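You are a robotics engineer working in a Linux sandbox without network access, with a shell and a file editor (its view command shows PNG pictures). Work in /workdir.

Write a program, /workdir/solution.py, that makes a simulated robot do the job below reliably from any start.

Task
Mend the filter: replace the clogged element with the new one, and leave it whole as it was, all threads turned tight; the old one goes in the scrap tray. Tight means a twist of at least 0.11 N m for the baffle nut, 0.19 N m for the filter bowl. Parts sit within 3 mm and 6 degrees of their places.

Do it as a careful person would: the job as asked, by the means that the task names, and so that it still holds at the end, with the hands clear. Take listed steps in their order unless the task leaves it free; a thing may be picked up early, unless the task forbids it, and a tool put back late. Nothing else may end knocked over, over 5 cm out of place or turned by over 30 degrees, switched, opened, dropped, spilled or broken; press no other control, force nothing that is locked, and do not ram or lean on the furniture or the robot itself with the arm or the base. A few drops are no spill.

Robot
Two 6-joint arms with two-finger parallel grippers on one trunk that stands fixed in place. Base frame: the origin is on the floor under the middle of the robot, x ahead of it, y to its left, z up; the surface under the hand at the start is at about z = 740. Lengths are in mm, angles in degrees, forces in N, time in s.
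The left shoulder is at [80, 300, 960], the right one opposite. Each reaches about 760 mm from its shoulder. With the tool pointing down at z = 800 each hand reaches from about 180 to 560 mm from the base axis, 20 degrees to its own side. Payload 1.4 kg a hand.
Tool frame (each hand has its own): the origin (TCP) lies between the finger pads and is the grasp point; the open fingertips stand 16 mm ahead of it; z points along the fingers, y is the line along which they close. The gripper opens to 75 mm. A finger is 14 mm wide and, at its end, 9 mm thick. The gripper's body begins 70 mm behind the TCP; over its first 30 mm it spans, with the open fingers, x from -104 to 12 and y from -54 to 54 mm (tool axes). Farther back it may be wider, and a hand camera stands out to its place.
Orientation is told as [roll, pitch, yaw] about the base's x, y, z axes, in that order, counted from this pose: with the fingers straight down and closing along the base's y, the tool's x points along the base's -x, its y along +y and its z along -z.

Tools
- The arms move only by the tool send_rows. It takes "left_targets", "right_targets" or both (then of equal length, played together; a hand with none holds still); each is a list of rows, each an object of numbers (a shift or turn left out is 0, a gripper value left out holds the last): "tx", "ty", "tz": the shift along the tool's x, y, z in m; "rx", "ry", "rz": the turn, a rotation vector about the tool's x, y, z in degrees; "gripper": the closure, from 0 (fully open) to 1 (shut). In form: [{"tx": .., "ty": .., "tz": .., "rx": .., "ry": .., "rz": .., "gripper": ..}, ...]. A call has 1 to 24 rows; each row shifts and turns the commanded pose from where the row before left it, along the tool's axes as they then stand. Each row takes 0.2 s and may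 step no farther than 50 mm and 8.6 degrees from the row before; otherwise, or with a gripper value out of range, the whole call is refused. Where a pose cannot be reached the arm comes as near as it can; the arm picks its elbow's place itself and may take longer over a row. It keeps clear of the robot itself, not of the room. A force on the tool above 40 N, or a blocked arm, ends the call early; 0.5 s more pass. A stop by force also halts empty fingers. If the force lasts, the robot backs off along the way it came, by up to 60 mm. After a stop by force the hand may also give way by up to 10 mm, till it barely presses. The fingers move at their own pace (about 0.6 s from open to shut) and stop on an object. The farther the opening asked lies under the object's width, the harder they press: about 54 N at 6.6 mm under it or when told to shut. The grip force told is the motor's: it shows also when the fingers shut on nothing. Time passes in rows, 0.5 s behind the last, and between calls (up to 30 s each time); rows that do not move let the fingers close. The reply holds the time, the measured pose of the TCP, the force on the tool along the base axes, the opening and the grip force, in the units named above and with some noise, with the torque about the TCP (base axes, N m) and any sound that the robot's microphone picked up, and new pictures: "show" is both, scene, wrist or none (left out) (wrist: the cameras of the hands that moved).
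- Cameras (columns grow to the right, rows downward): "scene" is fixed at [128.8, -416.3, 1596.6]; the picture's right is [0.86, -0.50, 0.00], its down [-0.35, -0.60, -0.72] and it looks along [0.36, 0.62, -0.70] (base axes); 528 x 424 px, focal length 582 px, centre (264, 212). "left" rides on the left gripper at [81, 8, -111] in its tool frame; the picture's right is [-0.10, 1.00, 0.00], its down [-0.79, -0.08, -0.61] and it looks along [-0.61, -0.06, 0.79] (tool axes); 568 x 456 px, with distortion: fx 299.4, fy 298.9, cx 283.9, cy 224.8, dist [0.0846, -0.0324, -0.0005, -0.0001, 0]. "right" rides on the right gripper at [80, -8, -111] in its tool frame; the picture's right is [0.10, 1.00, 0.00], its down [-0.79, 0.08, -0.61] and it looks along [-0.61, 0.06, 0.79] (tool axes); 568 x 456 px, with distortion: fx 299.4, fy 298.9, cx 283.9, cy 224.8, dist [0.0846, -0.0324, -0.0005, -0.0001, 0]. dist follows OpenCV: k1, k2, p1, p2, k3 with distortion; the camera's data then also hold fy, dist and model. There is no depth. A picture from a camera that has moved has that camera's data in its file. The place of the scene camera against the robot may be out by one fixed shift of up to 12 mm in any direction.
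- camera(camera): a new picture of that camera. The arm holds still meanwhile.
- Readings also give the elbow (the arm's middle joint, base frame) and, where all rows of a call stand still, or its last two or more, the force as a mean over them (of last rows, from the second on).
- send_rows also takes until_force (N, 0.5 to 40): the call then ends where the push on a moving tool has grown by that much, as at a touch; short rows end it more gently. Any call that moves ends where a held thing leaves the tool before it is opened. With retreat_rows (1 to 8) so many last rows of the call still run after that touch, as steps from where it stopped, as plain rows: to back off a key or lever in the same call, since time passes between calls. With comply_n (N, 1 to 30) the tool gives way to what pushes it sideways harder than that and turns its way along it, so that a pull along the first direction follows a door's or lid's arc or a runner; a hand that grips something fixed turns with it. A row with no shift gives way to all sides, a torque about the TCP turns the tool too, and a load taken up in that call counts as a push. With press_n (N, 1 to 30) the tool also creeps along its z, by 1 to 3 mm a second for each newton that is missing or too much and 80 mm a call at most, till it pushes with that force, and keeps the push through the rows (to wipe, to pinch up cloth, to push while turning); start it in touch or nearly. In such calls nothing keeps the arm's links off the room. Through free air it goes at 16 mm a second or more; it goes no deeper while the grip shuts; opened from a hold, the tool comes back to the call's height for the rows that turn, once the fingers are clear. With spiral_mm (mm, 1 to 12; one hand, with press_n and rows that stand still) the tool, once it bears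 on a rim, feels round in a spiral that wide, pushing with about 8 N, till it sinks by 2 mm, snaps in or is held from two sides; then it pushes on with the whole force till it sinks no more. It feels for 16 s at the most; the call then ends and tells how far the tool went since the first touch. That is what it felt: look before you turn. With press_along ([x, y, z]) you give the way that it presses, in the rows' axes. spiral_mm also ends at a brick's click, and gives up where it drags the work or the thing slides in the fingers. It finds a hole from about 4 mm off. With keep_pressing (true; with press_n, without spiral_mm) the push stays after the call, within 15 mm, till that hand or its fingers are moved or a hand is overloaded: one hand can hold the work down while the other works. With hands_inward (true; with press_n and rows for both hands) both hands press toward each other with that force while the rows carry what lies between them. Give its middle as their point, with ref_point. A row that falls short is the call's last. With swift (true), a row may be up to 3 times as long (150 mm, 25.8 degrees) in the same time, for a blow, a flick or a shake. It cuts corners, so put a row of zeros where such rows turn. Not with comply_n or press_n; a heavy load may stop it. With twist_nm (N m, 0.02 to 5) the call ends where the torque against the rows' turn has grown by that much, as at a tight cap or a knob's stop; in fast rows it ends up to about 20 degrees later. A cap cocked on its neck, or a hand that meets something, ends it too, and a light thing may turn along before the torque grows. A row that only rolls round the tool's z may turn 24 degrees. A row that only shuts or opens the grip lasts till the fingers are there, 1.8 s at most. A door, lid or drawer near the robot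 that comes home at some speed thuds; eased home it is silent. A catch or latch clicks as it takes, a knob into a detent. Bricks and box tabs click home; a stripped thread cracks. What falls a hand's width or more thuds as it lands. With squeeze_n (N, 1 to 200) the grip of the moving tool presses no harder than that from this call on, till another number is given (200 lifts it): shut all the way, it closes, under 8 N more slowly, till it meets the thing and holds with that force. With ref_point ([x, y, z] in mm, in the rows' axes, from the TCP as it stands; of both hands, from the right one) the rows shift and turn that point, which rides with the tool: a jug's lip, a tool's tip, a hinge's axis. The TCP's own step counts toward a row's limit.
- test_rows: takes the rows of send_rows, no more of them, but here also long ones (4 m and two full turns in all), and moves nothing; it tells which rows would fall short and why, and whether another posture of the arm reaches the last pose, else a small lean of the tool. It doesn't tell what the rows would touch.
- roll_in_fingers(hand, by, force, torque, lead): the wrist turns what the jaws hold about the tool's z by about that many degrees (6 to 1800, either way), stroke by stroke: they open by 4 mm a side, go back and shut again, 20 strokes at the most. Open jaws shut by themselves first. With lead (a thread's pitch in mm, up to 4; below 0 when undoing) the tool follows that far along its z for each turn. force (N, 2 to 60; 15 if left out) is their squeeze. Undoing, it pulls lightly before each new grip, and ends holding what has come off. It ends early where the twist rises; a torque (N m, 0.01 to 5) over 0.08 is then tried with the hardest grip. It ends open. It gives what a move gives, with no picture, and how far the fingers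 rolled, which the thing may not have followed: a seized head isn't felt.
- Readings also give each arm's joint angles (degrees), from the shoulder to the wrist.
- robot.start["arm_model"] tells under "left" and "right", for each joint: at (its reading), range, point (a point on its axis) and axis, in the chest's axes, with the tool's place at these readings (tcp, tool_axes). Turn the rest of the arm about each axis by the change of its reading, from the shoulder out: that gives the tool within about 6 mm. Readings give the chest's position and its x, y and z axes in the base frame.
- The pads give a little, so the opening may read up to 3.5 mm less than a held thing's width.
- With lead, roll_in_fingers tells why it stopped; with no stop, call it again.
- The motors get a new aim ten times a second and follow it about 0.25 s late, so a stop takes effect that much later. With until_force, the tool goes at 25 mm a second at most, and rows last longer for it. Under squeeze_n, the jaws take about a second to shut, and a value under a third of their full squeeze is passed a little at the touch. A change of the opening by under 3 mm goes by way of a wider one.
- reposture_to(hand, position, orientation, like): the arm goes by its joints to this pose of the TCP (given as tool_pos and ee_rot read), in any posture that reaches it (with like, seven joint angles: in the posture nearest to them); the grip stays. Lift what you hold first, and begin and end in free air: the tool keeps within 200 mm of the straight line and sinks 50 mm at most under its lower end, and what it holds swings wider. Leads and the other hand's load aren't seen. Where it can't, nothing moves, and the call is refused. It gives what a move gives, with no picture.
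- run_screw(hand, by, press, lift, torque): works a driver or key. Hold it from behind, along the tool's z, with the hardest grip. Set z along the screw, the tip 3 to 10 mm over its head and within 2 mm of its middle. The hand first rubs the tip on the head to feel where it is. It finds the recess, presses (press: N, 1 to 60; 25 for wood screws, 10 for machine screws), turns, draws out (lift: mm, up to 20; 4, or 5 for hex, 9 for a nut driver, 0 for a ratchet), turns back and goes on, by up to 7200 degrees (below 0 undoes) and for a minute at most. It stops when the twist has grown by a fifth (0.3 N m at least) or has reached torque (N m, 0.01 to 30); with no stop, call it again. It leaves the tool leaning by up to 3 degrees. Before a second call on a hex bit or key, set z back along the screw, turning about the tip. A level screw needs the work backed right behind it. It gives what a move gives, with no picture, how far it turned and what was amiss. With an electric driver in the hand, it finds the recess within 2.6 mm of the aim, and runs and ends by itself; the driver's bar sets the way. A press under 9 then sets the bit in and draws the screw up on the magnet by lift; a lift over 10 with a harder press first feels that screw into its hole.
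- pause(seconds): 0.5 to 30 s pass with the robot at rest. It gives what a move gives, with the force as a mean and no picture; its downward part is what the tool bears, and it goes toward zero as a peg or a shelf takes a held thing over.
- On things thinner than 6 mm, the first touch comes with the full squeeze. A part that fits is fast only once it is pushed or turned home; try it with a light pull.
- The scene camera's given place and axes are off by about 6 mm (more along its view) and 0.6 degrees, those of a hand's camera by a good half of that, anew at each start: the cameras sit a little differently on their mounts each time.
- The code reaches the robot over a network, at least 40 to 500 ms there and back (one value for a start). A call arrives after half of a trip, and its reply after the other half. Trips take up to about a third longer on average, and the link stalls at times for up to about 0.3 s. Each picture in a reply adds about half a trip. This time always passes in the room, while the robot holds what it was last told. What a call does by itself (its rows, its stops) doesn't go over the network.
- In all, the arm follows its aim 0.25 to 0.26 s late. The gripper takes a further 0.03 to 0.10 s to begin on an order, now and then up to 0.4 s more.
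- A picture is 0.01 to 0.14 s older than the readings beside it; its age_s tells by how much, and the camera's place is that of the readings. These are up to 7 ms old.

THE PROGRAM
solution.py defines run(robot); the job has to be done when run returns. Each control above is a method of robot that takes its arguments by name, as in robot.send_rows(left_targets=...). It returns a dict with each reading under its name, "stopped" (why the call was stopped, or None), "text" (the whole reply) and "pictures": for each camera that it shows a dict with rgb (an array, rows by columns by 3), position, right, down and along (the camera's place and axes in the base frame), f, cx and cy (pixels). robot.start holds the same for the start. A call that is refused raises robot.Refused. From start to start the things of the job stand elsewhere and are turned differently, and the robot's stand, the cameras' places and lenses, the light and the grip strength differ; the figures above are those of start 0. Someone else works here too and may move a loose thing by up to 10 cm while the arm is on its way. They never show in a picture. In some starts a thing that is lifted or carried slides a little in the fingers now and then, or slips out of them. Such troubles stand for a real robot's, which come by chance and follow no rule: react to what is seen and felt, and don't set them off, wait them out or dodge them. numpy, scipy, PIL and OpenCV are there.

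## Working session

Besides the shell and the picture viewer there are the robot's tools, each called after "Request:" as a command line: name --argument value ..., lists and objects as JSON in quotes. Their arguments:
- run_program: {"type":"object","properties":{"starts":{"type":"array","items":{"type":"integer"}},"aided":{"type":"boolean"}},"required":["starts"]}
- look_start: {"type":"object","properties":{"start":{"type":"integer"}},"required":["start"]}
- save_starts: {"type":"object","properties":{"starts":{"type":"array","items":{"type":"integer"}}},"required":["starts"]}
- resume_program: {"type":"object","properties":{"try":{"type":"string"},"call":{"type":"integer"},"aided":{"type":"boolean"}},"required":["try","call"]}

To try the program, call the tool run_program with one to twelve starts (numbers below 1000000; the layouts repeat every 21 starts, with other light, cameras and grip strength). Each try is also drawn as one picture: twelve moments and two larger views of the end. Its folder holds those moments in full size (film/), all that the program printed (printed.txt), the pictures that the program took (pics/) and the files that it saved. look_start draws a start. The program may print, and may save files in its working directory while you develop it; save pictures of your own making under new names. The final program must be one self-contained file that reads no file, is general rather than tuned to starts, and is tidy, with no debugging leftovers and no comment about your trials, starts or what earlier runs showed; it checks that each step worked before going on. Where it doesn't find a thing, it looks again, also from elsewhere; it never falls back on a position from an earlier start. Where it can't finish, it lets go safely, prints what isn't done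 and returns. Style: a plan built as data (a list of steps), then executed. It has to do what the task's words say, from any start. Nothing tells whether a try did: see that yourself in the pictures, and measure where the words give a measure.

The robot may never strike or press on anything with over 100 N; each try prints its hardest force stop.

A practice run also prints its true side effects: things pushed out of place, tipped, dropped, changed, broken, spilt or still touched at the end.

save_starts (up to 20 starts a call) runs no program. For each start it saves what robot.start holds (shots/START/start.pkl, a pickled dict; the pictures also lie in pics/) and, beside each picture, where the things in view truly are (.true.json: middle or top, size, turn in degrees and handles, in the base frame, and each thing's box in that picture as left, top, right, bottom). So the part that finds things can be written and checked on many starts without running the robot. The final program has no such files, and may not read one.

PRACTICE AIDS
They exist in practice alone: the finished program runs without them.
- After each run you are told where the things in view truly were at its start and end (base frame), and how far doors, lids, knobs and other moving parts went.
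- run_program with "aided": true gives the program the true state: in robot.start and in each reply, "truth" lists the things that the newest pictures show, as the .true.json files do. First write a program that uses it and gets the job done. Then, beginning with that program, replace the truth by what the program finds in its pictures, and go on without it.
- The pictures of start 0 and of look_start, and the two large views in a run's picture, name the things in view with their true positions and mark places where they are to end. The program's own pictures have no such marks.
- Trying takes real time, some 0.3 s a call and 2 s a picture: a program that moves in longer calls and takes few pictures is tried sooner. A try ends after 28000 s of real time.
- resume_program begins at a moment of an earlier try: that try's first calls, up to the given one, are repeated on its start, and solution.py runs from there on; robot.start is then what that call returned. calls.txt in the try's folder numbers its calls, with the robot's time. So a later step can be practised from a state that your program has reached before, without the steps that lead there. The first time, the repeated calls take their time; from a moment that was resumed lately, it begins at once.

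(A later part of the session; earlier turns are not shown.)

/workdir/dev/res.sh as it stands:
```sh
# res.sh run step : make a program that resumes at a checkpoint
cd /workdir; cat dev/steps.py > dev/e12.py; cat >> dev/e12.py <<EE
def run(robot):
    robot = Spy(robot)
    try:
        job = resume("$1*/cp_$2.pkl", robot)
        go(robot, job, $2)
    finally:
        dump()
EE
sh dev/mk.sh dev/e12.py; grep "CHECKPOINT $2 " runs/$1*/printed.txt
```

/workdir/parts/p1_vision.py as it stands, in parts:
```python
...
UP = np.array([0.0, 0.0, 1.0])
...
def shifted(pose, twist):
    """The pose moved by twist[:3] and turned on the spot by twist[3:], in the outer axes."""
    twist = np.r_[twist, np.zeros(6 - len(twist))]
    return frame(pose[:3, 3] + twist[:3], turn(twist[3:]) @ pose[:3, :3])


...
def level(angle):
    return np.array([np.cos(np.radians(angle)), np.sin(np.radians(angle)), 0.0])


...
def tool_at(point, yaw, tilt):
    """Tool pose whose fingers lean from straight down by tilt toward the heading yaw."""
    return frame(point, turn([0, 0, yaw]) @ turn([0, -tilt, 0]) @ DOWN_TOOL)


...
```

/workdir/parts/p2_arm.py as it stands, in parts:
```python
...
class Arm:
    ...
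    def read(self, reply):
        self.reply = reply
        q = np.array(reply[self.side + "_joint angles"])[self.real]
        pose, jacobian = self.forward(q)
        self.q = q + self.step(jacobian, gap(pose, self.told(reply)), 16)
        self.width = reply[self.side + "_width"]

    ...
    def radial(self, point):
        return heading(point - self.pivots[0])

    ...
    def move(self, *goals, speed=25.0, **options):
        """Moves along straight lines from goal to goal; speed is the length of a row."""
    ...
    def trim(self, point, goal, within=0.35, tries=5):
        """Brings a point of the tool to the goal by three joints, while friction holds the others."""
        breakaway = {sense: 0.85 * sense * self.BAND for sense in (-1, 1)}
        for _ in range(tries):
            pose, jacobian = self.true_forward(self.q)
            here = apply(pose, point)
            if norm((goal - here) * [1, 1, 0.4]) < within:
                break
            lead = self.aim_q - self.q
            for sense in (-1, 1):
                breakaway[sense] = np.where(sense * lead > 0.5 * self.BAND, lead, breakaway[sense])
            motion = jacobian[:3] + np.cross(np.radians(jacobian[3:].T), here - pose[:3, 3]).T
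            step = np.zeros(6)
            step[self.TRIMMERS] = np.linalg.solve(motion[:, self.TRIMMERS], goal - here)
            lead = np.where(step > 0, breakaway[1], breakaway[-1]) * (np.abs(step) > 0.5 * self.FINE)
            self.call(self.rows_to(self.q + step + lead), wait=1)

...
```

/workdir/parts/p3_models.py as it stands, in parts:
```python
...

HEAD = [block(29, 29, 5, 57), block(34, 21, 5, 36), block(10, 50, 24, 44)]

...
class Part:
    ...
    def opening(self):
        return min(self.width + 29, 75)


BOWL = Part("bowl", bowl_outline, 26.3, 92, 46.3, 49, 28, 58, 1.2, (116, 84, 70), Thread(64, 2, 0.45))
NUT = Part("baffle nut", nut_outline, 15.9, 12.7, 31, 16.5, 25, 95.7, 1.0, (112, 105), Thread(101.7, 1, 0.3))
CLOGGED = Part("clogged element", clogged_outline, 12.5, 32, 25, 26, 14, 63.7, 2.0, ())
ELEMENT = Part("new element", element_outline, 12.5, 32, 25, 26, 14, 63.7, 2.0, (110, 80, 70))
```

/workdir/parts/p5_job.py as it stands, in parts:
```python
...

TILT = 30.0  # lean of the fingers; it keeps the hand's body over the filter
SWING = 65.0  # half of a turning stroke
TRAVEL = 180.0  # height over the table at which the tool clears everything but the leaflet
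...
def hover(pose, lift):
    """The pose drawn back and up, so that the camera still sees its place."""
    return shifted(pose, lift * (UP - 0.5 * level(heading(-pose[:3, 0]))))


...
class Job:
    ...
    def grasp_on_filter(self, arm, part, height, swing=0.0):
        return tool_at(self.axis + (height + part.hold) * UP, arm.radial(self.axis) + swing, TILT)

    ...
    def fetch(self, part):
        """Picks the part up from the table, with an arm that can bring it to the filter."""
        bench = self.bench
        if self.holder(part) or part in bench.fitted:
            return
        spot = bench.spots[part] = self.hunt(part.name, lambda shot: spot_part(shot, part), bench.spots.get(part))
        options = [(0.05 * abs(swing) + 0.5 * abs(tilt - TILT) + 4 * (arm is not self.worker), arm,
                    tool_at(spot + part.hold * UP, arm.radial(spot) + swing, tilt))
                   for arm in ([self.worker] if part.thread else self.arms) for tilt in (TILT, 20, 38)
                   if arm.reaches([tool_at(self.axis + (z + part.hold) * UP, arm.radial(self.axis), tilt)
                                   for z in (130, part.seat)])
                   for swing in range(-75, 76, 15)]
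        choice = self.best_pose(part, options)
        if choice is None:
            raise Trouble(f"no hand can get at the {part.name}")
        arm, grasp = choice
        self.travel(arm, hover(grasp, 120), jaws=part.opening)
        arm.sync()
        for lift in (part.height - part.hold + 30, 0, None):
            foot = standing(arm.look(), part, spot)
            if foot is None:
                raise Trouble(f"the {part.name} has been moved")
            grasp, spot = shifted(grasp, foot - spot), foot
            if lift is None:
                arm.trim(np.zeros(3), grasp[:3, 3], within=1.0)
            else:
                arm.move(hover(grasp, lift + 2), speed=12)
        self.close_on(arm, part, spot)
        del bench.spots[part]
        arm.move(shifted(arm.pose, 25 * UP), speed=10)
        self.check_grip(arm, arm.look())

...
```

```bash
cd /workdir; cat runs/021*/printed.txt | cut -c1-200 | tail -n +15 | head -n 140
```

```text
  fit#2 near x=[-0.98  0.16  1.    0.05  0.04  0.  ] share=0.93 n=52 merit=0.85
  223 t=522.6 l p=[278.37   3.21 767.15] lead=[ 0.16  1.16 -1.06 -1.14  0.14  0.3 ] F=[-1.5, 1.1, 0.4] T=[0.0, -0.01, -0.03] w=54.4 g=0.2  
  fit#3 near x=[-0.34 -0.29 -0.03  0.11  0.21 -0.  ] share=0.82 n=46 merit=0.74
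  225 t=524.0 l p=[281.28  -1.89 767.96] lead=[ 0.1   1.24 -0.02 -0.9  -0.57 -0.01] F=[-0.7, 0.2, 1.4] T=[0.04, 0.02, -0.01] w=54.4 g=0.1  
  226 t=525.2 l p=[280.08  -2.07 767.13] lead=[ 0.01  1.17 -0.02  0.75 -0.48  0.08] F=[-0.2, 0.4, 1.3] T=[0.01, -0.02, 0.02] w=54.4 g=0.0  
  227 t=528.2 l p=[279.1   -1.22 766.39] lead=[-0.02  1.1   0.    0.47 -0.51  0.02] F=[-0.5, 0.3, 2.3] T=[0.02, 0.02, -0.03] w=24.7 g=12.6  
  228 t=529.8 l p=[279.82  -0.62 791.23] lead=[ 0.14 -1.31 -0.77  0.53  0.01  0.08] F=[-0.7, 0.5, -1.2] T=[-0.01, -0.02, -0.02] w=24.6 g=12.4  
  fit#4 near x=[-0.47 -0.89  0.16 -0.39  0.11  0.  ] share=0.86 n=31 merit=0.82
CHECKPOINT 5 call 229
===== 5 put_on ['new element']
  230 t=533.8 l p=[426.58 -44.16 917.83] lead=[ 0.19  1.11 -1.1   0.65  0.59  1.  ] F=[-2.0, 1.9, -1.4] T=[-0.02, -0.05, -0.01] w=24.6 g=11.8  
  231 t=534.6 l p=[426.64 -43.99 918.27] lead=[ 0.05  0.03  0.04 -0.08  0.09  0.04] F=[0.0, 0.4, 0.2] T=[0.0, 0.02, -0.02] w=24.6 g=11.9  
  fit#5 locate x=[-1.55 -0.4   0.28  0.06 -0.01 -0.12] share=0.97 n=34 merit=0.92
  fit#5 near x=[ 0.26 -0.04 -0.19 -0.    0.06 -0.  ] share=0.89 n=31 merit=0.85
  233 t=536.9 l p=[434.71 -51.6  887.66] lead=[-0.1   1.19 -1.26 -1.04  0.04  0.62] F=[-2.2, 1.3, 0.7] T=[0.02, 0.0, -0.01] w=24.6 g=12.4  
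  fit#6 locate x=[-0.7  -1.68 -0.26  0.14  0.24 -0.07] share=0.95 n=55 merit=0.86
  fit#6 near x=[-0.06 -0.02  0.    0.07  0.09 -0.  ] share=0.89 n=31 merit=0.85
  235 t=538.9 l p=[434.95 -54.09 876.22] lead=[-0.3   1.27  0.74 -0.95 -0.05 -0.  ] F=[-1.2, -0.7, 0.7] T=[0.03, 0.01, -0.04] w=24.6 g=12.0  
  fit#7 locate x=[ 0.31 -0.42  0.17  0.08  0.09 -0.03] share=0.94 n=61 merit=0.86
  fit#7 near x=[-0.03  0.    0.03 -0.   -0.04 -0.  ] share=0.89 n=31 merit=0.82
    foot [ -1.7    0.4  111.27]
  TRUTH element [435.0, -55.0, 867.0] y-39.0 t0 [851.0, 883.0] |
  237 t=540.3 l p=[436.04 -55.1  876.26] lead=[-0.06  1.28 -0.01 -1.05  0.56 -0.02] F=[-0.9, 1.6, 0.4] T=[0.0, 0.03, -0.02] w=24.6 g=11.9  
  fit#8 locate x=[ 0.06  0.4  -0.41  0.15  0.16  0.08] share=0.95 n=61 merit=0.85
  fit#8 near x=[-0.01 -0.    0.02  0.   -0.03 -0.  ] share=0.86 n=30 merit=0.80
    foot [ -0.82   0.28 110.74]
  TRUTH element [436.0, -55.0, 866.0] y-39.0 t0 [850.0, 882.0] |
  239 t=543.0 l p=[435.14 -54.56 846.72] lead=[-0.29  1.35  0.66 -0.78 -0.55 -0.06] F=[-0.5, -0.5, 0.7] T=[0.02, 0.02, 0.0] w=24.6 g=12.5  
  fit#9 locate x=[ 0.52 -0.2   0.13  0.09  0.01 -0.03] share=0.95 n=69 merit=0.85
  fit#9 near x=[-0.15  0.02  0.04 -0.01  0.02 -0.  ] share=0.89 n=31 merit=0.82
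    foot [-1.36  0.2  81.78]
  TRUTH element [436.0, -55.0, 838.0] y-39.0 t1 [822.0, 854.0] |
  241 t=544.3 l p=[436.46 -55.6  846.8 ] lead=[-0.07  1.36 -0.05 -0.69  0.56 -0.04] F=[-0.2, 0.7, 1.1] T=[0.01, 0.04, -0.04] w=24.6 g=12.0  
  fit#10 locate x=[ 0.14 -0.01 -0.31 -0.01  0.1  -0.02] share=0.93 n=68 merit=0.85
  fit#10 near x=[-0.06  0.01  0.03 -0.01  0.01 -0.  ] share=0.89 n=31 merit=0.82
    foot [-0.38 -0.64 81.45]
  TRUTH element [437.0, -56.0, 838.0] y-39.0 t1 [821.0, 854.0] |
  243 t=546.1 l p=[435.36 -54.04 836.66] lead=[-0.25  1.25  0.93 -1.21  0.01  0.02] F=[-0.7, 0.1, 0.9] T=[0.03, 0.01, 0.02] w=24.6 g=12.1  
  fit#11 locate x=[ 0.04 -0.5  -0.26  0.16  0.08 -0.09] share=0.96 n=74 merit=0.86
  fit#11 near x=[-0.07  0.02  0.03 -0.01  0.02 -0.  ] share=0.89 n=31 merit=0.83
    foot [-1.77  0.66 71.4 ]
  TRUTH element [435.0, -55.0, 828.0] y-39.0 t1 [812.0, 844.0] |
  245 t=547.5 l p=[436.84 -55.93 836.08] lead=[-0.11  1.2  -0.01 -1.07  0.39 -0.06] F=[-1.8, 1.6, 0.8] T=[0.0, 0.05, -0.03] w=24.6 g=12.0  
  fit#12 locate x=[ 0.45  0.68 -0.18  0.06  0.07  0.01] share=0.93 n=70 merit=0.86
  fit#12 near x=[-0.02 -0.01  0.01 -0.   -0.01 -0.  ] share=0.89 n=31 merit=0.83
    foot [ 0.29 -0.06 70.9 ]
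  TRUTH element [437.0, -56.0, 827.0] y-39.0 t1 [811.0, 844.0] |
  fit#13 locate x=[ 0.07 -0.03 -0.08  0.01  0.06 -0.03] share=0.92 n=69 merit=0.85
  fit#13 near x=[-0.02 -0.    0.01  0.    0.02 -0.  ] share=0.89 n=31 merit=0.83
    foot [ 0.32 -0.08 70.83]
  TRUTH element [437.0, -56.0, 827.0] y-39.0 t1 [811.0, 843.0] |
  248 t=549.6 l p=[436.1  -54.61 828.49] lead=[-0.01  1.37 -0.02  0.18  0.11 -0.01] F=[-2.2, 2.5, 2.6] T=[0.01, 0.03, -0.02] w=24.6 g=12.8  
  fit#14 locate x=[ 0.4   0.26  0.14 -0.11 -0.19  0.2 ] share=0.89 n=73 merit=0.81
  fit#14 near x=[-0.05  0.    0.02 -0.01 -0.03 -0.  ] share=0.89 n=31 merit=0.83
    foot [-0.75  1.02 63.66]
  TRUTH element [436.0, -55.0, 820.0] y-39.0 t0 [804.0, 836.0] |
CHECKPOINT 6 call 249
===== 6 leave_seated ['new element']
  250 t=550.8 l p=[436.63 -54.63 829.17] lead=[-0.01  0.03  0.07 -0.04 -0.   -0.  ] F=[-0.4, 0.6, 1.5] T=[0.01, 0.01, 0.01] w=24.6 g=12.4  
  251 t=552.0 l p=[436.54 -54.64 829.38] lead=[-0.02  0.07  0.04 -0.04  0.01  0.03] F=[-0.2, 0.1, 0.0] T=[0.0, 0.0, 0.03] w=54.3 g=0.0  
  252 t=553.4 l p=[431.71 -50.34 841.64] lead=[-0.05 -1.52  0.9   0.85 -0.01  0.02] F=[2.1, -1.1, 0.6] T=[-0.03, -0.04, 0.01] w=54.3 g=0.0  
  fit#15 locate x=[-0.15  0.56 -1.22  0.01  0.01  0.12] share=0.89 n=72 merit=0.82
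  fit#15 near x=[-1.2   0.05  0.08 -0.2   0.57 -0.  ] share=0.93 n=52 merit=0.87
    seated [-0.77  0.93 63.78]
  TRUTH element [436.0, -55.0, 820.0] y-39.0 t0 [804.0, 836.0] |
CHECKPOINT 7 call 253
===== 7 fetch ['baffle nut']
  254 t=557.1 l p=[305.4  111.62 991.67] lead=[-0.39 -0.52  0.65  0.5   0.16  0.4 ] F=[0.1, -1.1, -0.3] T=[-0.02, -0.01, -0.01] w=54.3 g=0.1  
  fit#16 locate x=[-1.07 -1.82  2.14 -0.64 -0.44 -0.33] share=1.00 n=110 merit=0.93
  fit#16 near x=[-0.07 -1.48 -0.68 -0.68  0.27  0.  ] share=0.98 n=55 merit=0.92
  fit#16 near x=[ 0.87  1.94 -1.23 -0.01  0.47  0.  ] share=1.00 n=48 merit=0.98
  fit#16 near x=[ 0.86 -0.43  0.45 -0.04  0.41 -0.  ] share=1.00 n=48 merit=0.98
    best_pose left merit -25.0 at [385.51  54.28 756.95] yaw -37 tilt 30
  256 t=561.6 l p=[334.28  91.64 872.43] lead=[-0.34  0.65  0.78 -1.16  0.35  0.49] F=[-0.3, -0.3, 2.0] T=[0.01, 0.02, -0.04] w=60.1 g=0.1  
  257 t=562.4 l p=[334.93  90.85 872.84] lead=[ 0.   -0.02  0.05  0.17  0.11  0.06] F=[0.1, -0.1, 0.8] T=[0.01, 0.0, -0.01] w=60.1 g=0.0  
  fit#17 near x=[-0.18 -1.23  0.48  0.22  0.22 -0.  ] share=1.00 n=48 merit=0.99
  259 t=565.6 l p=[370.9   63.17 782.59] lead=[-0.33  0.91 -0.84 -1.29 -0.12  0.44] F=[-1.3, 0.6, 0.7] T=[0.06, 0.0, -0.05] w=60.1 g=0.0  
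  fit#18 near x=[-0.25 -0.02 -0.03 -0.07  0.14  0.  ] share=1.00 n=48 merit=0.98
  261 t=567.5 l p=[377.26  58.22 758.55] lead=[-0.23  1.84 -1.56 -1.94  0.12 -0.01] F=[-3.4, 4.5, 5.8] T=[-0.1, 0.08, -0.07] w=60.1 g=0.1  
  fit#19 near x=[-0.06 -0.14 -0.1  -0.27 -0.08  0.  ] share=1.00 n=48 merit=0.98
  263 t=568.9 l p=[376.88  57.6  758.09] lead=[-0.15  2.6   0.   -4.92  0.56 -0.07] F=[-4.4, 2.9, 9.4] T=[-0.13, 0.22, -0.15] w=60.1 g=0.1  
  264 t=570.0 l p=[377.07  57.16 757.8 ] lead=[-0.03  3.28 -0.02 -7.7   0.99 -0.01] F=[-6.2, 6.6, 15.1] T=[-0.14, 0.36, -0.22] w=60.3 g=0.2  
  265 t=571.0 l p=[377.36  57.14 757.5 ] lead=[ -0.02   3.88   0.02 -10.42   1.41  -0.01] F=[-8.3, 8.3, 19.7] T=[-0.17, 0.41, -0.29] w=60.3 g=0.0  
  266 t=572.0 l p=[377.38  56.74 757.42] lead=[ -0.07   4.46  -0.01 -13.     1.8    0.01] F=[-10.3, 8.8, 23.5] T=[-0.17, 0.5, -0.25] w=60.3 g=0.0  
  267 t=573.0 l p=[377.93  56.9  757.21] lead=[  0.05   4.98  -0.02 -15.42   2.34  -0.02] F=[-12.6, 12.0, 29.2] T=[-0.24, 0.6, -0.34] w=60.3 g=0.1  
  268 t=574.0 l p=[378.3   55.77 758.51] lead=[  0.07   5.18  -0.1  -15.21   2.63   0.05] F=[-2.0, 0.0, 6.9] T=[0.11, -0.02, -0.03] w=53.9 g=0.5 stopped in row 1 (left hand): the force on the tool pas
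Traceback (most recent call last):
  File "solution.py", line 1396, in run
    go(robot, job, 4)
    ~~^^^^^^^^^^^^^^^
  File "solution.py", line 1388, in go
    getattr(job, name)(*args)
    ~~~~~~~~~~~~~~~~~~^^^^^^^
  File "solution.py", line 1024, in fetch
    self.close_on(arm, part, spot)
    ~~~~~~~~~~~~~^^^^^^^^^^^^^^^^^
  File "solution.py", line 970, in close_on
    arm.jaws(0, part.squeeze)
    ~~~~~~~~^^^^^^^^^^^^^^^^^
  File "solution.py", line 533, in jaws
    self.follow([], wait=1, jaws=width, squeeze=squeeze)
    ~~~~~~~~~~~^^^^^^^^^^^^^^^^^^^^^^^^^^^^^^^^^^^^^^^^^
  File "solution.py", line 495, in follow
    self.call(rows, wait, **({} if jaws is None else {"squeeze_n": squeeze}))
    ~~~~~~~~~^^^^^^^^^^^^^^^^^^^^^^^^^^^^^^^^^^^^^^^^^^^^^^^^^^^^^^^^^^^^^^^^
  File "solution.py", line 444, in call
    raise Trouble(f"the {self.side} arm stopped: {self.reply['stopped']}")
<run_path>.Trouble: the left arm stopped: stopped in row 1 (left hand): the force on the tool passed its limit at 40 N (the readings are from after the stop); the commanded pose is now the measured on
```

```bash
cd /workdir && python3 - <<'E'
s=open('parts/p3_models.py').read()
s=s.replace('''        return min(self.width + 29, 75)
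''','''        return min(self.width + 29, 75)

    def grasp(self, foot, yaw, tilt=TILT):
        """The tool's pose for gripping the part; its axis then runs through the fingers' tips."""
        return tool_at(foot + self.hold * UP - 3 * level(yaw), yaw, tilt)
''').replace("31, 16.5, 25,","31, 19.5, 25,")
s=s.replace('''HEAD = [''','''TILT = 30.0  # lean of the fingers; it keeps the hand's body over the filter
HEAD = [''')
open('parts/p3_models.py','w').write(s)
s=open('parts/p5_job.py').read()
s=s.replace("TILT = 30.0  # lean of the fingers; it keeps the hand's body over the filter\n","")
s=s.replace("return tool_at(self.axis + (height + part.hold) * UP, arm.radial(self.axis) + swing, TILT)","return part.grasp(self.axis + height * UP, arm.radial(self.axis) + swing)")
s=s.replace("tool_at(spot + part.hold * UP, arm.radial(spot) + swing, tilt))","part.grasp(spot, arm.radial(spot) + swing, tilt))")
s=s.replace('''[tool_at(self.axis + (z + part.hold) * UP, arm.radial(self.axis), tilt)
                                   for z in (130, part.seat)])''','''[part.grasp(self.axis + z * UP, arm.radial(self.axis), tilt) for z in (130, part.seat)])''')
s=s.replace('''                arm.trim(np.zeros(3), grasp[:3, 3], within=1.0)
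            else:
                arm.move(hover(grasp, lift + 2), speed=12)''','''                arm.trim(np.zeros(3), grasp[:3, 3] + UP, within=1.2, tries=3)
            else:
                arm.move(shifted(hover(grasp, lift), 4 * UP), speed=12 if lift else 7)''')
open('parts/p5_job.py','w').write(s)
s=open('parts/p2_arm.py').read()
s=s.replace('''            if norm((goal - here) * [1, 1, 0.4]) < within:
                break
            lead = self.aim_q - self.q
''','''            lead = self.aim_q - self.q
            if norm((goal - here) * [1, 1, 0.4]) < within or np.abs(lead).max() > 2.5:
                break
''')
open('parts/p2_arm.py','w').write(s)
E
sh dev/res.sh 021 7
```

```text
CHECKPOINT 7 call 253
```

Request:
resume_program --try "runs/021_start3" --call 253 --aided true

```text
start 3: the program crashed; ended at 847 s after 111 calls; force stops 0; side effects: none; picture: runs/022_start3/film.png
truly, at the start (base frame, mm): element middle [283.0, -1.0, 756.0], turned -79.0 degrees; baffle nut middle [437.0, -55.0, 842.0], turned -135.0 degrees; filter bowl middle [437.0, -55.0, 844.0], turned -135.0 degrees; scrap tray top [600.0, 65.0, 744.0], turned -135.0 degrees; leaflet middle [600.0, -344.0, 873.0], turned -143.0 degrees; scrap tray middle [600.0, 65.0, 757.0], turned -135.0 degrees
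truly, at the end (base frame, mm): element middle [436.0, -55.0, 820.0], turned -39.0 degrees; baffle nut middle [437.0, -55.0, 842.0], turned -159.0 degrees; filter bowl middle [226.0, -67.0, 786.0], turned -131.0 degrees; clogged element middle [606.0, 64.0, 760.0], turned -115.0 degrees; scrap tray top [600.0, 65.0, 744.0], turned -135.0 degrees; leaflet middle [600.0, -344.0, 873.0], turned -143.0 degrees; scrap tray middle [600.0, 65.0, 757.0], turned -135.0 degrees
3  0.43 -0.35] share=0.95 n=72 merit=0.85
  fit#21 near x=[-0.17  0.27  0.35 -0.32 -0.37 -0.  ] share=0.92 n=44 merit=0.88
    seated [ 0.07  0.31 96.05]
  TRUTH element [436.0, -55.0, 820.0] y-39.0 t0 [804.0, 836.0] | baffle nut [437.0, -55.0, 842.0] y-159.0 t0 [836.0, 849.0] |
CHECKPOINT 12 call 358
===== 12 fetch ['bowl']
  359 t=839.7 l p=[187.26  19.6  991.89] lead=[ 0.3  -0.82  0.99  0.6   0.51  0.6 ] F=[0.4, -1.8, 1.7] T=[-0.02, -0.02, 0.01] w=60.3 g=0.0  
  fit#22 locate x=[ 1.1   1.47 -0.7  -0.23 -0.43  0.12] share=1.00 n=110 merit=0.96
  fit#22 near x=[ 0.08  0.75  1.85 -1.23 -0.41 -0.  ] share=0.98 n=55 merit=0.91
  fit#22 near x=[ 1.33  1.4   1.35 -1.35 -0.46 -0.  ] share=0.98 n=55 merit=0.92
    best_pose left merit -25.0 at [224.98 -64.86 790.35] yaw -66 tilt 30
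  361 t=843.9 l p=[199.77  -7.67 908.98] lead=[ 0.26  1.11  0.93 -1.34 -0.08  0.51] F=[0.7, 0.7, 0.8] T=[0.06, 0.0, -0.03] w=75.3 g=0.2  
  362 t=844.7 l p=[200.35  -7.88 909.27] lead=[0.08 0.02 0.01 0.09 0.02 0.08] F=[-0.1, -0.3, 0.5] T=[0.0, 0.04, 0.01] w=75.3 g=0.1  
  fit#23 near x=[-0.82 -1.36  0.1  -1.77 -0.59  0.  ] share=1.00 n=56 merit=0.93
  364 t=846.5 l p=[204.27 -21.15 879.95] lead=[ 0.22  4.3   0.66 -5.35 -0.06  0.69] F=[1.0, 0.5, 0.5] T=[0.04, 0.02, 0.01] w=75.3 g=0.0  ["left hand out of reach, approached as far as the arm can: row 4 (row 4: the arm would meet the robot's body; short by 9.0 mm and 0.0 degrees)"]
Traceback (most recent call last):
  File "solution.py", line 1399, in run
    go(robot, job, 7)
    ~~^^^^^^^^^^^^^^^
  File "solution.py", line 1391, in go
    getattr(job, name)(*args)
    ~~~~~~~~~~~~~~~~~~^^^^^^^
  File "solution.py", line 1026, in fetch
    arm.move(shifted(hover(grasp, lift), 4 * UP), speed=12 if lift else 7)
    ~~~~~~~~^^^^^^^^^^^^^^^^^^^^^^^^^^^^^^^^^^^^^^^^^^^^^^^^^^^^^^^^^^^^^^
  File "solution.py", line 504, in move
    self.follow(poses[1:], **options)
    ~~~~~~~~~~~^^^^^^^^^^^^^^^^^^^^^^
  File "solution.py", line 495, in follow
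    self.call(rows, wait, **({} if jaws is None else {"squeeze_n": squeeze}))
    ~~~~~~~~~^^^^^^^^^^^^^^^^^^^^^^^^^^^^^^^^^^^^^^^^^^^^^^^^^^^^^^^^^^^^^^^^
  File "solution.py", line 446, in call
    raise Trouble(f"the {self.side} arm fell short")
<run_path>.Trouble: the left arm fell short
```

```bash
cd /workdir; cat runs/022*/printed.txt | cut -c1-200 | grep -v "fit#.*share=\(0.[89]\|1.0\)" | head -n 190
```

```text
CHECKPOINT 7 call 253
===== 7 fetch ['baffle nut']
  254 t=556.8 l p=[304.94 111.37 991.37] lead=[-0.48 -0.59  0.67  0.42  0.15  0.36] F=[-0.4, -1.0, -0.8] T=[-0.02, -0.02, -0.02] w=54.1 g=0.0  
    best_pose left merit -25.0 at [383.5  56.  759.9] yaw -37 tilt 30
  256 t=561.6 l p=[331.84  92.22 875.58] lead=[-0.42  0.75  0.63 -0.9  -0.    0.5 ] F=[-0.7, 0.2, 0.2] T=[0.03, 0.01, -0.03] w=60.0 g=0.0  
  257 t=562.5 l p=[332.17  91.64 876.02] lead=[-0.07  0.03  0.02  0.11 -0.05  0.02] F=[0.4, -0.5, -0.6] T=[0.02, -0.03, -0.01] w=60.0 g=0.0  
  259 t=565.6 l p=[371.34  63.25 784.56] lead=[-0.19  0.95 -0.97 -1.05  0.57  0.64] F=[-0.8, 1.0, 0.3] T=[0.02, 0.02, 0.02] w=60.0 g=0.1  
  261 t=567.7 l p=[379.72  56.44 761.81] lead=[-0.31  1.   -0.84 -1.32 -0.01  0.04] F=[-1.2, 1.6, 0.6] T=[0.0, -0.02, -0.02] w=60.0 g=0.1  
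  263 t=569.0 l p=[383.05  53.82 762.42] lead=[-0.04  1.18 -0.01 -1.23  0.53  0.01] F=[-0.6, 0.9, 1.3] T=[0.03, 0.01, -0.03] w=60.0 g=0.0  
  264 t=571.6 l p=[383.42  53.96 761.87] lead=[-0.07  1.07 -0.02 -1.06  0.34  0.03] F=[-0.2, 0.6, 0.4] T=[0.0, 0.04, 0.02] w=30.8 g=26.1  
  265 t=573.2 l p=[383.09  54.21 786.06] lead=[ 0.02 -1.29 -1.07  0.97  0.07  0.06] F=[0.0, 0.0, -1.7] T=[0.0, -0.01, 0.04] w=30.8 g=25.4  
CHECKPOINT 8 call 266
===== 8 put_on ['baffle nut']
  267 t=577.0 l p=[425.97 -46.71 915.59] lead=[-0.03  1.08 -0.98  0.34  0.35  0.48] F=[-1.6, 2.2, -0.6] T=[-0.02, -0.03, -0.01] w=30.8 g=26.3  
  268 t=577.8 l p=[426.31 -46.48 916.2 ] lead=[ 0.08  0.08 -0.01  0.02  0.11  0.09] F=[-1.0, -0.1, -0.1] T=[0.03, -0.03, 0.01] w=30.8 g=25.6  
  270 t=579.9 l p=[432.33 -51.08 883.71] lead=[-0.04  1.34 -1.65 -0.65 -0.1   0.12] F=[-2.1, 1.8, 0.2] T=[0.03, 0.03, 0.0] w=30.8 g=26.1  
  272 t=581.7 l p=[434.14 -52.16 873.38] lead=[ 0.06  1.01  1.04 -1.27 -0.01 -0.09] F=[0.0, 0.2, 0.6] T=[0.04, -0.01, -0.01] w=30.8 g=26.1  
    foot [ -1.18   1.45 112.38]
  TRUTH element [436.0, -55.0, 820.0] y-39.0 t0 [804.0, 836.0] | baffle nut [436.0, -54.0, 858.0] y-147.0 t0 [852.0, 865.0] |
  274 t=583.1 l p=[435.87 -55.11 874.26] lead=[-0.07  1.04 -0.04 -0.94 -0.55 -0.02] F=[0.1, 0.5, 0.7] T=[0.01, -0.01, 0.0] w=30.8 g=26.0  
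    foot [  1.25  -0.95 113.13]
  TRUTH element [436.0, -55.0, 820.0] y-39.0 t0 [804.0, 836.0] | baffle nut [438.0, -57.0, 859.0] y-147.0 t1 [852.0, 866.0] |
  276 t=584.4 l p=[436.24 -55.34 875.8 ] lead=[-0.   -0.98  0.01  0.93 -0.43  0.01] F=[1.4, -0.7, -0.6] T=[-0.01, -0.04, -0.01] w=30.8 g=26.0  
    foot [  0.86  -1.36 113.13]
  TRUTH element [436.0, -55.0, 820.0] y-39.0 t0 [804.0, 836.0] | baffle nut [438.0, -57.0, 859.0] y-147.0 t1 [852.0, 866.0] |
  278 t=585.8 l p=[435.4  -53.9  874.08] lead=[ 0.01 -1.04  0.03  0.94  0.51 -0.02] F=[0.8, -0.8, -1.0] T=[-0.04, -0.02, -0.01] w=30.8 g=25.8  
  279 t=587.2 l p=[432.1  -52.28 864.53] lead=[-0.02  1.18  0.33 -0.79 -0.36 -0.74] F=[-0.2, -0.2, 1.0] T=[0.02, 0.02, 0.02] w=30.8 g=25.2  
    foot [ -3.35   1.58 104.2 ]
  TRUTH element [436.0, -55.0, 820.0] y-39.0 t0 [804.0, 836.0] | baffle nut [434.0, -54.0, 850.0] y-147.0 t0 [844.0, 857.0] |
  281 t=588.7 l p=[435.76 -52.87 865.69] lead=[ 0.08  1.23 -0.02 -0.86  0.4   0.04] F=[-1.2, 1.3, 1.0] T=[0.0, 0.05, -0.04] w=31.0 g=26.2  
    foot [  0.23   0.55 104.75]
  TRUTH element [436.0, -55.0, 820.0] y-39.0 t0 [804.0, 836.0] | baffle nut [438.0, -55.0, 851.0] y-145.0 t1 [844.0, 858.0] |
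    foot [  0.23   0.52 104.75]
  TRUTH element [436.0, -55.0, 820.0] y-39.0 t0 [804.0, 836.0] | baffle nut [438.0, -55.0, 851.0] y-145.0 t1 [844.0, 858.0] |
  284 t=590.8 l p=[434.85 -53.31 863.54] lead=[-0.    1.53 -0.02  0.02  0.09 -0.02] F=[-1.9, 0.3, 2.5] T=[0.22, -0.07, 0.01] w=30.7 g=23.9  
    foot [ -0.44   0.55 102.45]
  TRUTH element [436.0, -55.0, 820.0] y-39.0 t0 [804.0, 836.0] | baffle nut [437.0, -55.0, 848.0] y-144.0 t0 [842.0, 855.0] |
  286 t=594.5 l p=[436.68 -52.11 863.29] lead=[-0.13  2.19 -0.83  1.22 -0.03 -1.48] F=[-2.7, 2.3, 1.5] T=[0.06, 0.17, 0.04] w=30.7 g=24.0  
    foot [  0.35   0.36 101.73]
  TRUTH element [436.0, -55.0, 820.0] y-39.0 t0 [804.0, 836.0] | baffle nut [437.0, -55.0, 848.0] y143.0 t0 [842.0, 855.0] |
  288 t=596.2 l p=[438.45 -52.41 865.34] lead=[ 0.06 -1.25 -2.19  2.13  0.08  0.13] F=[1.4, -1.6, -5.2] T=[0.0, 0.2, 0.02] w=30.7 g=24.4  
    rise 2.3
  289 t=597.6 l p=[437.19 -52.55 865.52] lead=[ 0.04 -1.35 -3.68  3.54 -0.3   0.11] F=[-2.2, 0.2, -9.6] T=[-0.09, 0.02, 0.0] w=30.6 g=23.8  
    rise 2.5
  290 t=598.7 l p=[438.48 -52.55 863.5 ] lead=[-0.06  1.33  0.73 -0.48 -0.23  0.12] F=[2.9, -1.3, 6.6] T=[0.03, -0.03, -0.02] w=30.6 g=23.8  
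CHECKPOINT 9 call 290
===== 9 run_down ['baffle nut']
  291 t=603.7 l p=[434.3  -54.57 860.54] lead=[ 0.36  1.55 -1.49  1.02  0.72  0.71] F=[-2.6, 2.7, -1.1] T=[-0.02, 0.01, -0.01] w=60.5 g=0.1  
  292 t=604.6 l p=[434.38 -54.   861.  ] lead=[ 0.05  0.07 -0.02 -0.11 -0.02 -0.12] F=[0.4, -0.2, -0.4] T=[0.01, -0.02, -0.02] w=60.5 g=0.0  
  294 t=605.9 l p=[435.72 -56.56 859.45] lead=[ 0.07 -1.24 -0.08 -0.07 -0.57 -0.01] F=[3.4, -1.9, 0.7] T=[0.05, -0.01, -0.02] w=60.5 g=0.2  
  295 t=606.9 l p=[435.17 -56.38 859.08] lead=[ 0.08 -1.48 -0.01  0.87 -0.51 -0.01] F=[1.3, -1.1, 0.0] T=[-0.01, -0.07, 0.0] w=60.5 g=0.1  
  296 t=614.2 l p=[439.03 -49.46 857.14] lead=[-0.12  1.48 -1.96  1.67 -1.39 -1.29] F=[-3.6, 2.0, 0.2] T=[0.03, 0.03, 0.03] w=31.4 g=12.2  
  297 t=619.5 l p=[434.1  -54.58 860.54] lead=[ 0.32  1.56 -1.44  0.98  0.7   1.  ] F=[-2.5, 3.5, -0.2] T=[-0.04, 0.01, -0.02] w=60.1 g=0.0  
  298 t=626.4 l p=[438.47 -52.31 860.02] lead=[-0.34  1.43 -1.2   1.22 -1.17 -1.3 ] F=[-3.2, 1.4, 0.0] T=[0.1, 0.16, 0.09] w=30.8 g=13.2  
  299 t=631.7 l p=[433.93 -54.58 860.  ] lead=[ 0.28  1.67 -1.71  1.2   0.61  1.06] F=[-2.3, 2.9, -0.8] T=[-0.05, 0.02, 0.0] w=59.8 g=0.1  
  300 t=638.4 l p=[438.34 -52.23 859.1 ] lead=[-0.24  1.56 -1.61  1.55 -0.86 -1.12] F=[-2.3, 3.1, 0.1] T=[0.0, 0.11, 0.05] w=30.7 g=9.0  
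  301 t=643.7 l p=[433.74 -54.79 860.49] lead=[ 0.29  1.53 -1.22  0.68  0.71  0.78] F=[-3.0, 2.6, -1.2] T=[-0.07, 0.01, -0.04] w=59.8 g=0.0  
  302 t=650.4 l p=[438.39 -52.   859.65] lead=[-0.25  1.29 -0.87  0.86 -0.97 -1.37] F=[-2.4, 1.5, 0.4] T=[0.05, 0.15, 0.06] w=31.5 g=8.6  
  303 t=655.7 l p=[434.28 -55.53 859.91] lead=[ 0.3   1.42 -1.06  0.84  0.81  1.17] F=[-2.3, 2.7, -0.3] T=[-0.04, -0.02, -0.01] w=60.4 g=0.1  
  304 t=656.5 l p=[434.68 -54.88 860.32] lead=[ 0.08  0.04  0.02 -0.1  -0.01 -0.11] F=[0.1, -0.6, -0.4] T=[0.04, -0.01, 0.0] w=60.4 g=0.0  
  306 t=657.9 l p=[435.53 -55.38 859.99] lead=[ 0.08  1.1  -0.02 -0.44 -0.76  0.  ] F=[0.0, 0.1, 0.0] T=[0.03, 0.02, 0.0] w=60.4 g=0.0  
  307 t=659.0 l p=[434.59 -56.18 860.14] lead=[-0.01  0.05 -0.    0.61 -0.86  0.03] F=[0.7, -0.1, -0.2] T=[0.0, -0.03, -0.03] w=60.4 g=0.0  
  308 t=665.7 l p=[438.6  -49.78 858.79] lead=[-0.1   1.74 -1.78  1.34 -1.16 -1.35] F=[-1.2, 1.8, 0.2] T=[0.08, 0.15, 0.03] w=31.1 g=13.9  
  309 t=671.0 l p=[434.29 -55.03 859.72] lead=[ 0.34  1.5  -1.17  0.77  0.78  0.73] F=[-2.5, 4.0, -0.8] T=[-0.03, 0.01, -0.04] w=60.5 g=0.0  
  310 t=677.9 l p=[438.29 -52.16 859.09] lead=[-0.27  1.18 -0.62  0.64 -0.96 -1.35] F=[-1.6, 1.0, 0.4] T=[0.09, 0.16, 0.07] w=30.7 g=11.1  
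  311 t=683.2 l p=[434.34 -55.16 858.07] lead=[ 0.3   1.5  -1.49  1.22  0.71  1.16] F=[-2.0, 3.6, -0.7] T=[0.0, 0.03, -0.01] w=59.8 g=0.0  
  312 t=689.9 l p=[438.29 -52.22 857.87] lead=[-0.16  1.11 -0.75  0.77 -0.58 -1.11] F=[-2.0, 2.1, 0.4] T=[-0.01, 0.05, 0.04] w=30.9 g=9.1  
  313 t=695.1 l p=[434.6  -55.01 858.86] lead=[ 0.36  1.36 -0.94  0.65  0.77  0.86] F=[-1.6, 3.0, -0.2] T=[-0.04, 0.03, -0.01] w=60.3 g=0.1  
  314 t=702.0 l p=[438.07 -52.31 858.12] lead=[-0.32  1.4  -1.09  1.01 -1.   -1.13] F=[-2.9, 1.6, 0.1] T=[0.07, 0.08, 0.05] w=31.4 g=7.1  
  315 t=707.3 l p=[434.64 -55.16 858.77] lead=[ 0.32  1.4  -0.98  0.76  0.7   1.15] F=[-1.8, 3.5, -0.5] T=[-0.04, 0.0, -0.04] w=60.4 g=0.1  
  316 t=708.1 l p=[435.22 -54.67 859.14] lead=[ 0.07 -0.19  0.45 -0.44 -0.08 -0.3 ] F=[-0.3, -0.4, 0.2] T=[-0.02, -0.02, 0.01] w=60.4 g=0.0  
  318 t=709.5 l p=[434.68 -55.2  857.98] lead=[ 0.11  1.08 -0.05 -0.46 -0.49 -0.01] F=[-0.5, 0.0, 0.4] T=[0.04, -0.03, 0.02] w=60.4 g=0.0  
  319 t=716.4 l p=[438.77 -50.62 856.96] lead=[-0.17  1.28 -1.01  0.79 -1.14 -0.95] F=[-1.9, 1.3, -0.7] T=[0.09, 0.06, 0.04] w=30.9 g=7.0  
  320 t=721.7 l p=[433.69 -54.78 857.78] lead=[ 0.29  1.59 -1.46  0.91  0.74  0.8 ] F=[-2.8, 2.6, 0.2] T=[-0.03, 0.0, -0.05] w=59.5 g=0.0  
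  321 t=728.5 l p=[438.5  -51.73 856.95] lead=[-0.21  1.49 -1.38  1.29 -0.93 -1.24] F=[-2.0, 2.6, 0.0] T=[0.05, 0.08, 0.03] w=31.3 g=7.9  
  322 t=733.9 l p=[433.84 -54.08 858.  ] lead=[ 0.33  1.69 -1.5   0.83  0.65  0.8 ] F=[-2.7, 3.2, -1.1] T=[-0.02, 0.01, -0.05] w=60.2 g=0.0  
  323 t=740.6 l p=[438.54 -52.32 857.09] lead=[-0.28  0.99 -0.31  0.44 -0.99 -1.28] F=[-2.5, 0.6, 0.1] T=[0.09, 0.06, 0.02] w=31.3 g=7.5  
  324 t=745.9 l p=[433.97 -55.11 857.67] lead=[ 0.28  1.67 -1.48  1.05  0.73  1.03] F=[-2.1, 3.9, -0.9] T=[-0.02, -0.02, 0.01] w=59.5 g=0.1  
  325 t=753.0 l p=[438.6  -51.96 856.93] lead=[-0.17  0.81  0.06 -0.02 -0.73 -0.85] F=[-2.7, -0.2, 0.4] T=[0.05, 0.08, 0.01] w=30.6 g=10.4  
  326 t=758.1 l p=[434.23 -55.6  857.29] lead=[ 0.27  1.31 -0.79  0.57  0.75  1.02] F=[-2.5, 3.3, 0.2] T=[-0.02, 0.06, -0.03] w=59.7 g=0.1  
  327 t=758.9 l p=[434.46 -54.81 857.75] lead=[ 0.09  0.02  0.09 -0.22  0.03 -0.18] F=[-1.0, 1.3, 0.0] T=[0.01, 0.01, 0.02] w=59.7 g=0.0  
  329 t=766.1 l p=[438.43 -51.52 856.61] lead=[-0.12  1.1  -0.5   0.4  -0.67 -1.01] F=[-2.3, 1.1, 0.9] T=[0.02, 0.04, 0.04] w=30.8 g=7.1  
  330 t=771.4 l p=[434.28 -54.35 855.62] lead=[ 0.33  1.52 -1.5   1.03  0.62  0.89] F=[-2.1, 2.9, -0.2] T=[-0.02, 0.01, 0.01] w=60.0 g=0.0  
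  331 t=778.3 l p=[438.19 -52.76 855.44] lead=[-0.26  1.22 -0.93  1.05 -0.74 -1.4 ] F=[-1.4, 0.9, 0.7] T=[0.08, 0.15, 0.0] w=31.4 g=12.0  
  332 t=783.6 l p=[434.16 -54.38 856.53] lead=[ 0.33  1.69 -1.53  0.99  0.65  0.97] F=[-2.5, 4.3, -0.3] T=[-0.05, 0.03, 0.03] w=60.5 g=0.1  
  333 t=790.6 l p=[438.28 -52.66 855.51] lead=[-0.28  0.95 -0.27  0.36 -0.83 -0.91] F=[-3.4, 1.3, 1.1] T=[0.08, 0.03, 0.01] w=30.9 g=8.0  
CHECKPOINT 10 call 333
===== 10 tighten ['baffle nut']
  334 t=795.7 l p=[434.11 -55.12 855.66] lead=[ 0.3   1.29 -0.89  0.54  0.72  0.76] F=[-2.1, 3.3, -1.0] T=[-0.04, -0.04, -0.01] w=59.9 g=0.0  
  336 t=797.1 l p=[434.08 -53.68 852.37] lead=[ 0.09  0.9  -0.01 -0.81 -0.75 -0.08] F=[-1.8, 2.7, -0.3] T=[0.01, 0.0, -0.01] w=59.9 g=0.2  
  337 t=798.2 l p=[434.34 -56.32 854.96] lead=[ 0.05 -1.34  0.4  -1.09 -0.58 -0.  ] F=[-0.1, 1.2, 0.0] T=[0.02, -0.01, 0.01] w=59.9 g=0.1  
  338 t=800.8 l p=[434.06 -55.5  855.07] lead=[ 0.12 -1.31  0.4  -1.29 -0.49 -0.01] F=[-0.5, 0.0, 0.3] T=[0.03, 0.01, -0.02] w=30.8 g=26.8  
  339 t=802.7 l p=[434.01 -53.73 855.08] lead=[-0.16 -1.45  1.12 -1.23 -0.94 -1.23] F=[0.4, -1.5, 0.0] T=[-0.2, -0.1, 0.02] w=30.5 g=25.3  
  340 t=804.5 l p=[434.32 -52.41 855.18] lead=[-0.13 -1.37  1.03 -1.14 -0.98 -0.99] F=[1.4, -1.3, 1.5] T=[-0.08, -0.07, 0.05] w=30.5 g=26.2  
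  341 t=806.4 l p=[434.98 -51.24 855.4 ] lead=[-0.09 -1.4   1.19 -1.31 -0.95 -0.68] F=[0.2, -0.6, 0.2] T=[-0.09, -0.03, 0.04] w=30.5 g=25.7  
  342 t=808.2 l p=[435.44 -50.25 854.16] lead=[-0.13  0.99 -0.57  0.05 -1.15 -0.74] F=[-1.7, 1.8, 0.1] T=[0.1, -0.05, 0.08] w=30.5 g=25.5  
  343 t=810.0 l p=[436.43 -49.45 853.92] lead=[-0.16  1.22 -1.07  0.6  -1.4  -0.82] F=[-1.9, 1.7, -1.0] T=[0.06, 0.0, 0.03] w=30.5 g=25.1  
  344 t=811.9 l p=[437.92 -48.78 853.62] lead=[-0.12  1.17 -0.99  0.56 -1.53 -0.82] F=[-2.6, 1.6, -0.3] T=[0.11, -0.06, 0.05] w=30.4 g=25.1  
  345 t=813.7 l p=[439.38 -49.11 853.52] lead=[-0.19  0.91 -0.49  0.27 -1.76 -0.84] F=[-3.0, 1.8, -0.7] T=[0.11, -0.01, 0.06] w=30.4 g=25.3  
  346 t=815.5 l p=[440.11 -49.19 853.09] lead=[-0.1   1.16 -1.1   0.87 -1.54 -1.38] F=[-3.3, 1.7, -0.1] T=[0.18, 0.03, 0.12] w=30.4 g=25.0  
  347 t=821.3 l p=[434.19 -54.13 855.84] lead=[ 0.4   1.42 -1.08  0.59  0.83  1.03] F=[-1.6, 3.4, 0.8] T=[-0.04, 0.01, -0.02] w=60.4 g=0.0  
  349 t=822.9 l p=[434.63 -54.85 855.88] lead=[ 0.09 -0.09  0.22 -0.93 -0.63 -0.19] F=[0.4, 0.8, 0.9] T=[0.06, 0.02, 0.0] w=60.4 g=0.1  
  350 t=823.9 l p=[435.06 -56.18 855.85] lead=[ 0.03 -0.02  0.05 -0.82 -0.73 -0.01] F=[-1.2, 1.0, 0.0] T=[0.01, -0.01, 0.02] w=60.4 g=0.0  
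  351 t=826.5 l p=[434.67 -55.48 855.87] lead=[ 0.11  0.    0.06 -1.01 -0.54  0.03] F=[-1.1, 0.6, 0.6] T=[0.2, 0.01, 0.05] w=30.6 g=26.0  
  352 t=828.4 l p=[434.82 -53.98 856.47] lead=[-0.01 -1.13  0.84 -0.98 -0.77 -2.15] F=[1.4, -1.2, 0.4] T=[-0.15, 0.02, 0.29] w=30.6 g=25.7  
  353 t=829.8 l p=[434.46 -53.99 856.61] lead=[-0.09 -1.19  1.   -1.22 -0.97 -2.64] F=[2.1, -1.3, 2.4] T=[-0.13, -0.04, 0.38] w=30.6 g=25.5  
CHECKPOINT 11 call 353
===== 11 leave_seated ['baffle nut']
  354 t=830.6 l p=[434.41 -53.94 856.13] lead=[-0.02 -0.07  0.01 -0.01 -0.08 -0.02] F=[-0.6, 1.2, 0.8] T=[-0.25, 0.01, 0.05] w=30.6 g=26.0  
  355 t=831.8 l p=[434.27 -54.03 856.05] lead=[-0.04 -0.07  0.01 -0.01 -0.08 -0.03] F=[-0.4, 0.0, -0.2] T=[-0.01, 0.02, -0.03] w=60.3 g=0.1  
  356 t=834.3 l p=[433.09 -53.1  852.4 ] lead=[-0.25 -2.    1.53 -1.5  -0.44 -0.94] F=[2.5, -2.8, 0.4] T=[0.01, 0.04, 0.03] w=60.3 g=0.0  
  357 t=835.7 l p=[427.72 -48.43 863.29] lead=[-0.03 -1.88  1.35  0.23 -0.    0.07] F=[1.2, -1.4, -0.2] T=[0.0, -0.05, 0.01] w=60.3 g=0.1  
    seated [ 0.07  0.31 96.05]
  TRUTH element [436.0, -55.0, 820.0] y-39.0 t0 [804.0, 836.0] | baffle nut [437.0, -55.0, 842.0] y-159.0 t0 [836.0, 849.0] |
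CHECKPOINT 12 call 358
===== 12 fetch ['bowl']
  359 t=839.7 l p=[187.26  19.6  991.89] lead=[ 0.3  -0.82  0.99  0.6   0.51  0.6 ] F=[0.4, -1.8, 1.7] T=[-0.02, -0.02, 0.01] w=60.3 g=0.0  
    best_pose left merit -25.0 at [224.98 -64.86 790.35] yaw -66 tilt 30
  361 t=843.9 l p=[199.77  -7.67 908.98] lead=[ 0.26  1.11  0.93 -1.34 -0.08  0.51] F=[0.7, 0.7, 0.8] T=[0.06, 0.0, -0.03] w=75.3 g=0.2  
  362 t=844.7 l p=[200.35  -7.88 909.27] lead=[0.08 0.02 0.01 0.09 0.02 0.08] F=[-0.1, -0.3, 0.5] T=[0.0, 0.04, 0.01] w=75.3 g=0.1  
  364 t=846.5 l p=[204.27 -21.15 879.95] lead=[ 0.22  4.3   0.66 -5.35 -0.06  0.69] F=[1.0, 0.5, 0.5] T=[0.04, 0.02, 0.01] w=75.3 g=0.0  ["left hand out of reach, approached as far as the arm can: row
Traceback (most recent call last):
  File "solution.py", line 1399, in run
    go(robot, job, 7)
    ~~^^^^^^^^^^^^^^^
  File "solution.py", line 1391, in go
    getattr(job, name)(*args)
    ~~~~~~~~~~~~~~~~~~^^^^^^^
  File "solution.py", line 1026, in fetch
    arm.move(shifted(hover(grasp, lift), 4 * UP), speed=12 if lift else 7)
    ~~~~~~~~^^^^^^^^^^^^^^^^^^^^^^^^^^^^^^^^^^^^^^^^^^^^^^^^^^^^^^^^^^^^^^
  File "solution.py", line 504, in move
    self.follow(poses[1:], **options)
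    ~~~~~~~~~~~^^^^^^^^^^^^^^^^^^^^^^
  File "solution.py", line 495, in follow
    self.call(rows, wait, **({} if jaws is None else {"squeeze_n": squeeze}))
    ~~~~~~~~~^^^^^^^^^^^^^^^^^^^^^^^^^^^^^^^^^^^^^^^^^^^^^^^^^^^^^^^^^^^^^^^^
  File "solution.py", line 446, in call
    raise Trouble(f"the {self.side} arm fell short")
<run_path>.Trouble: the left arm fell short
```

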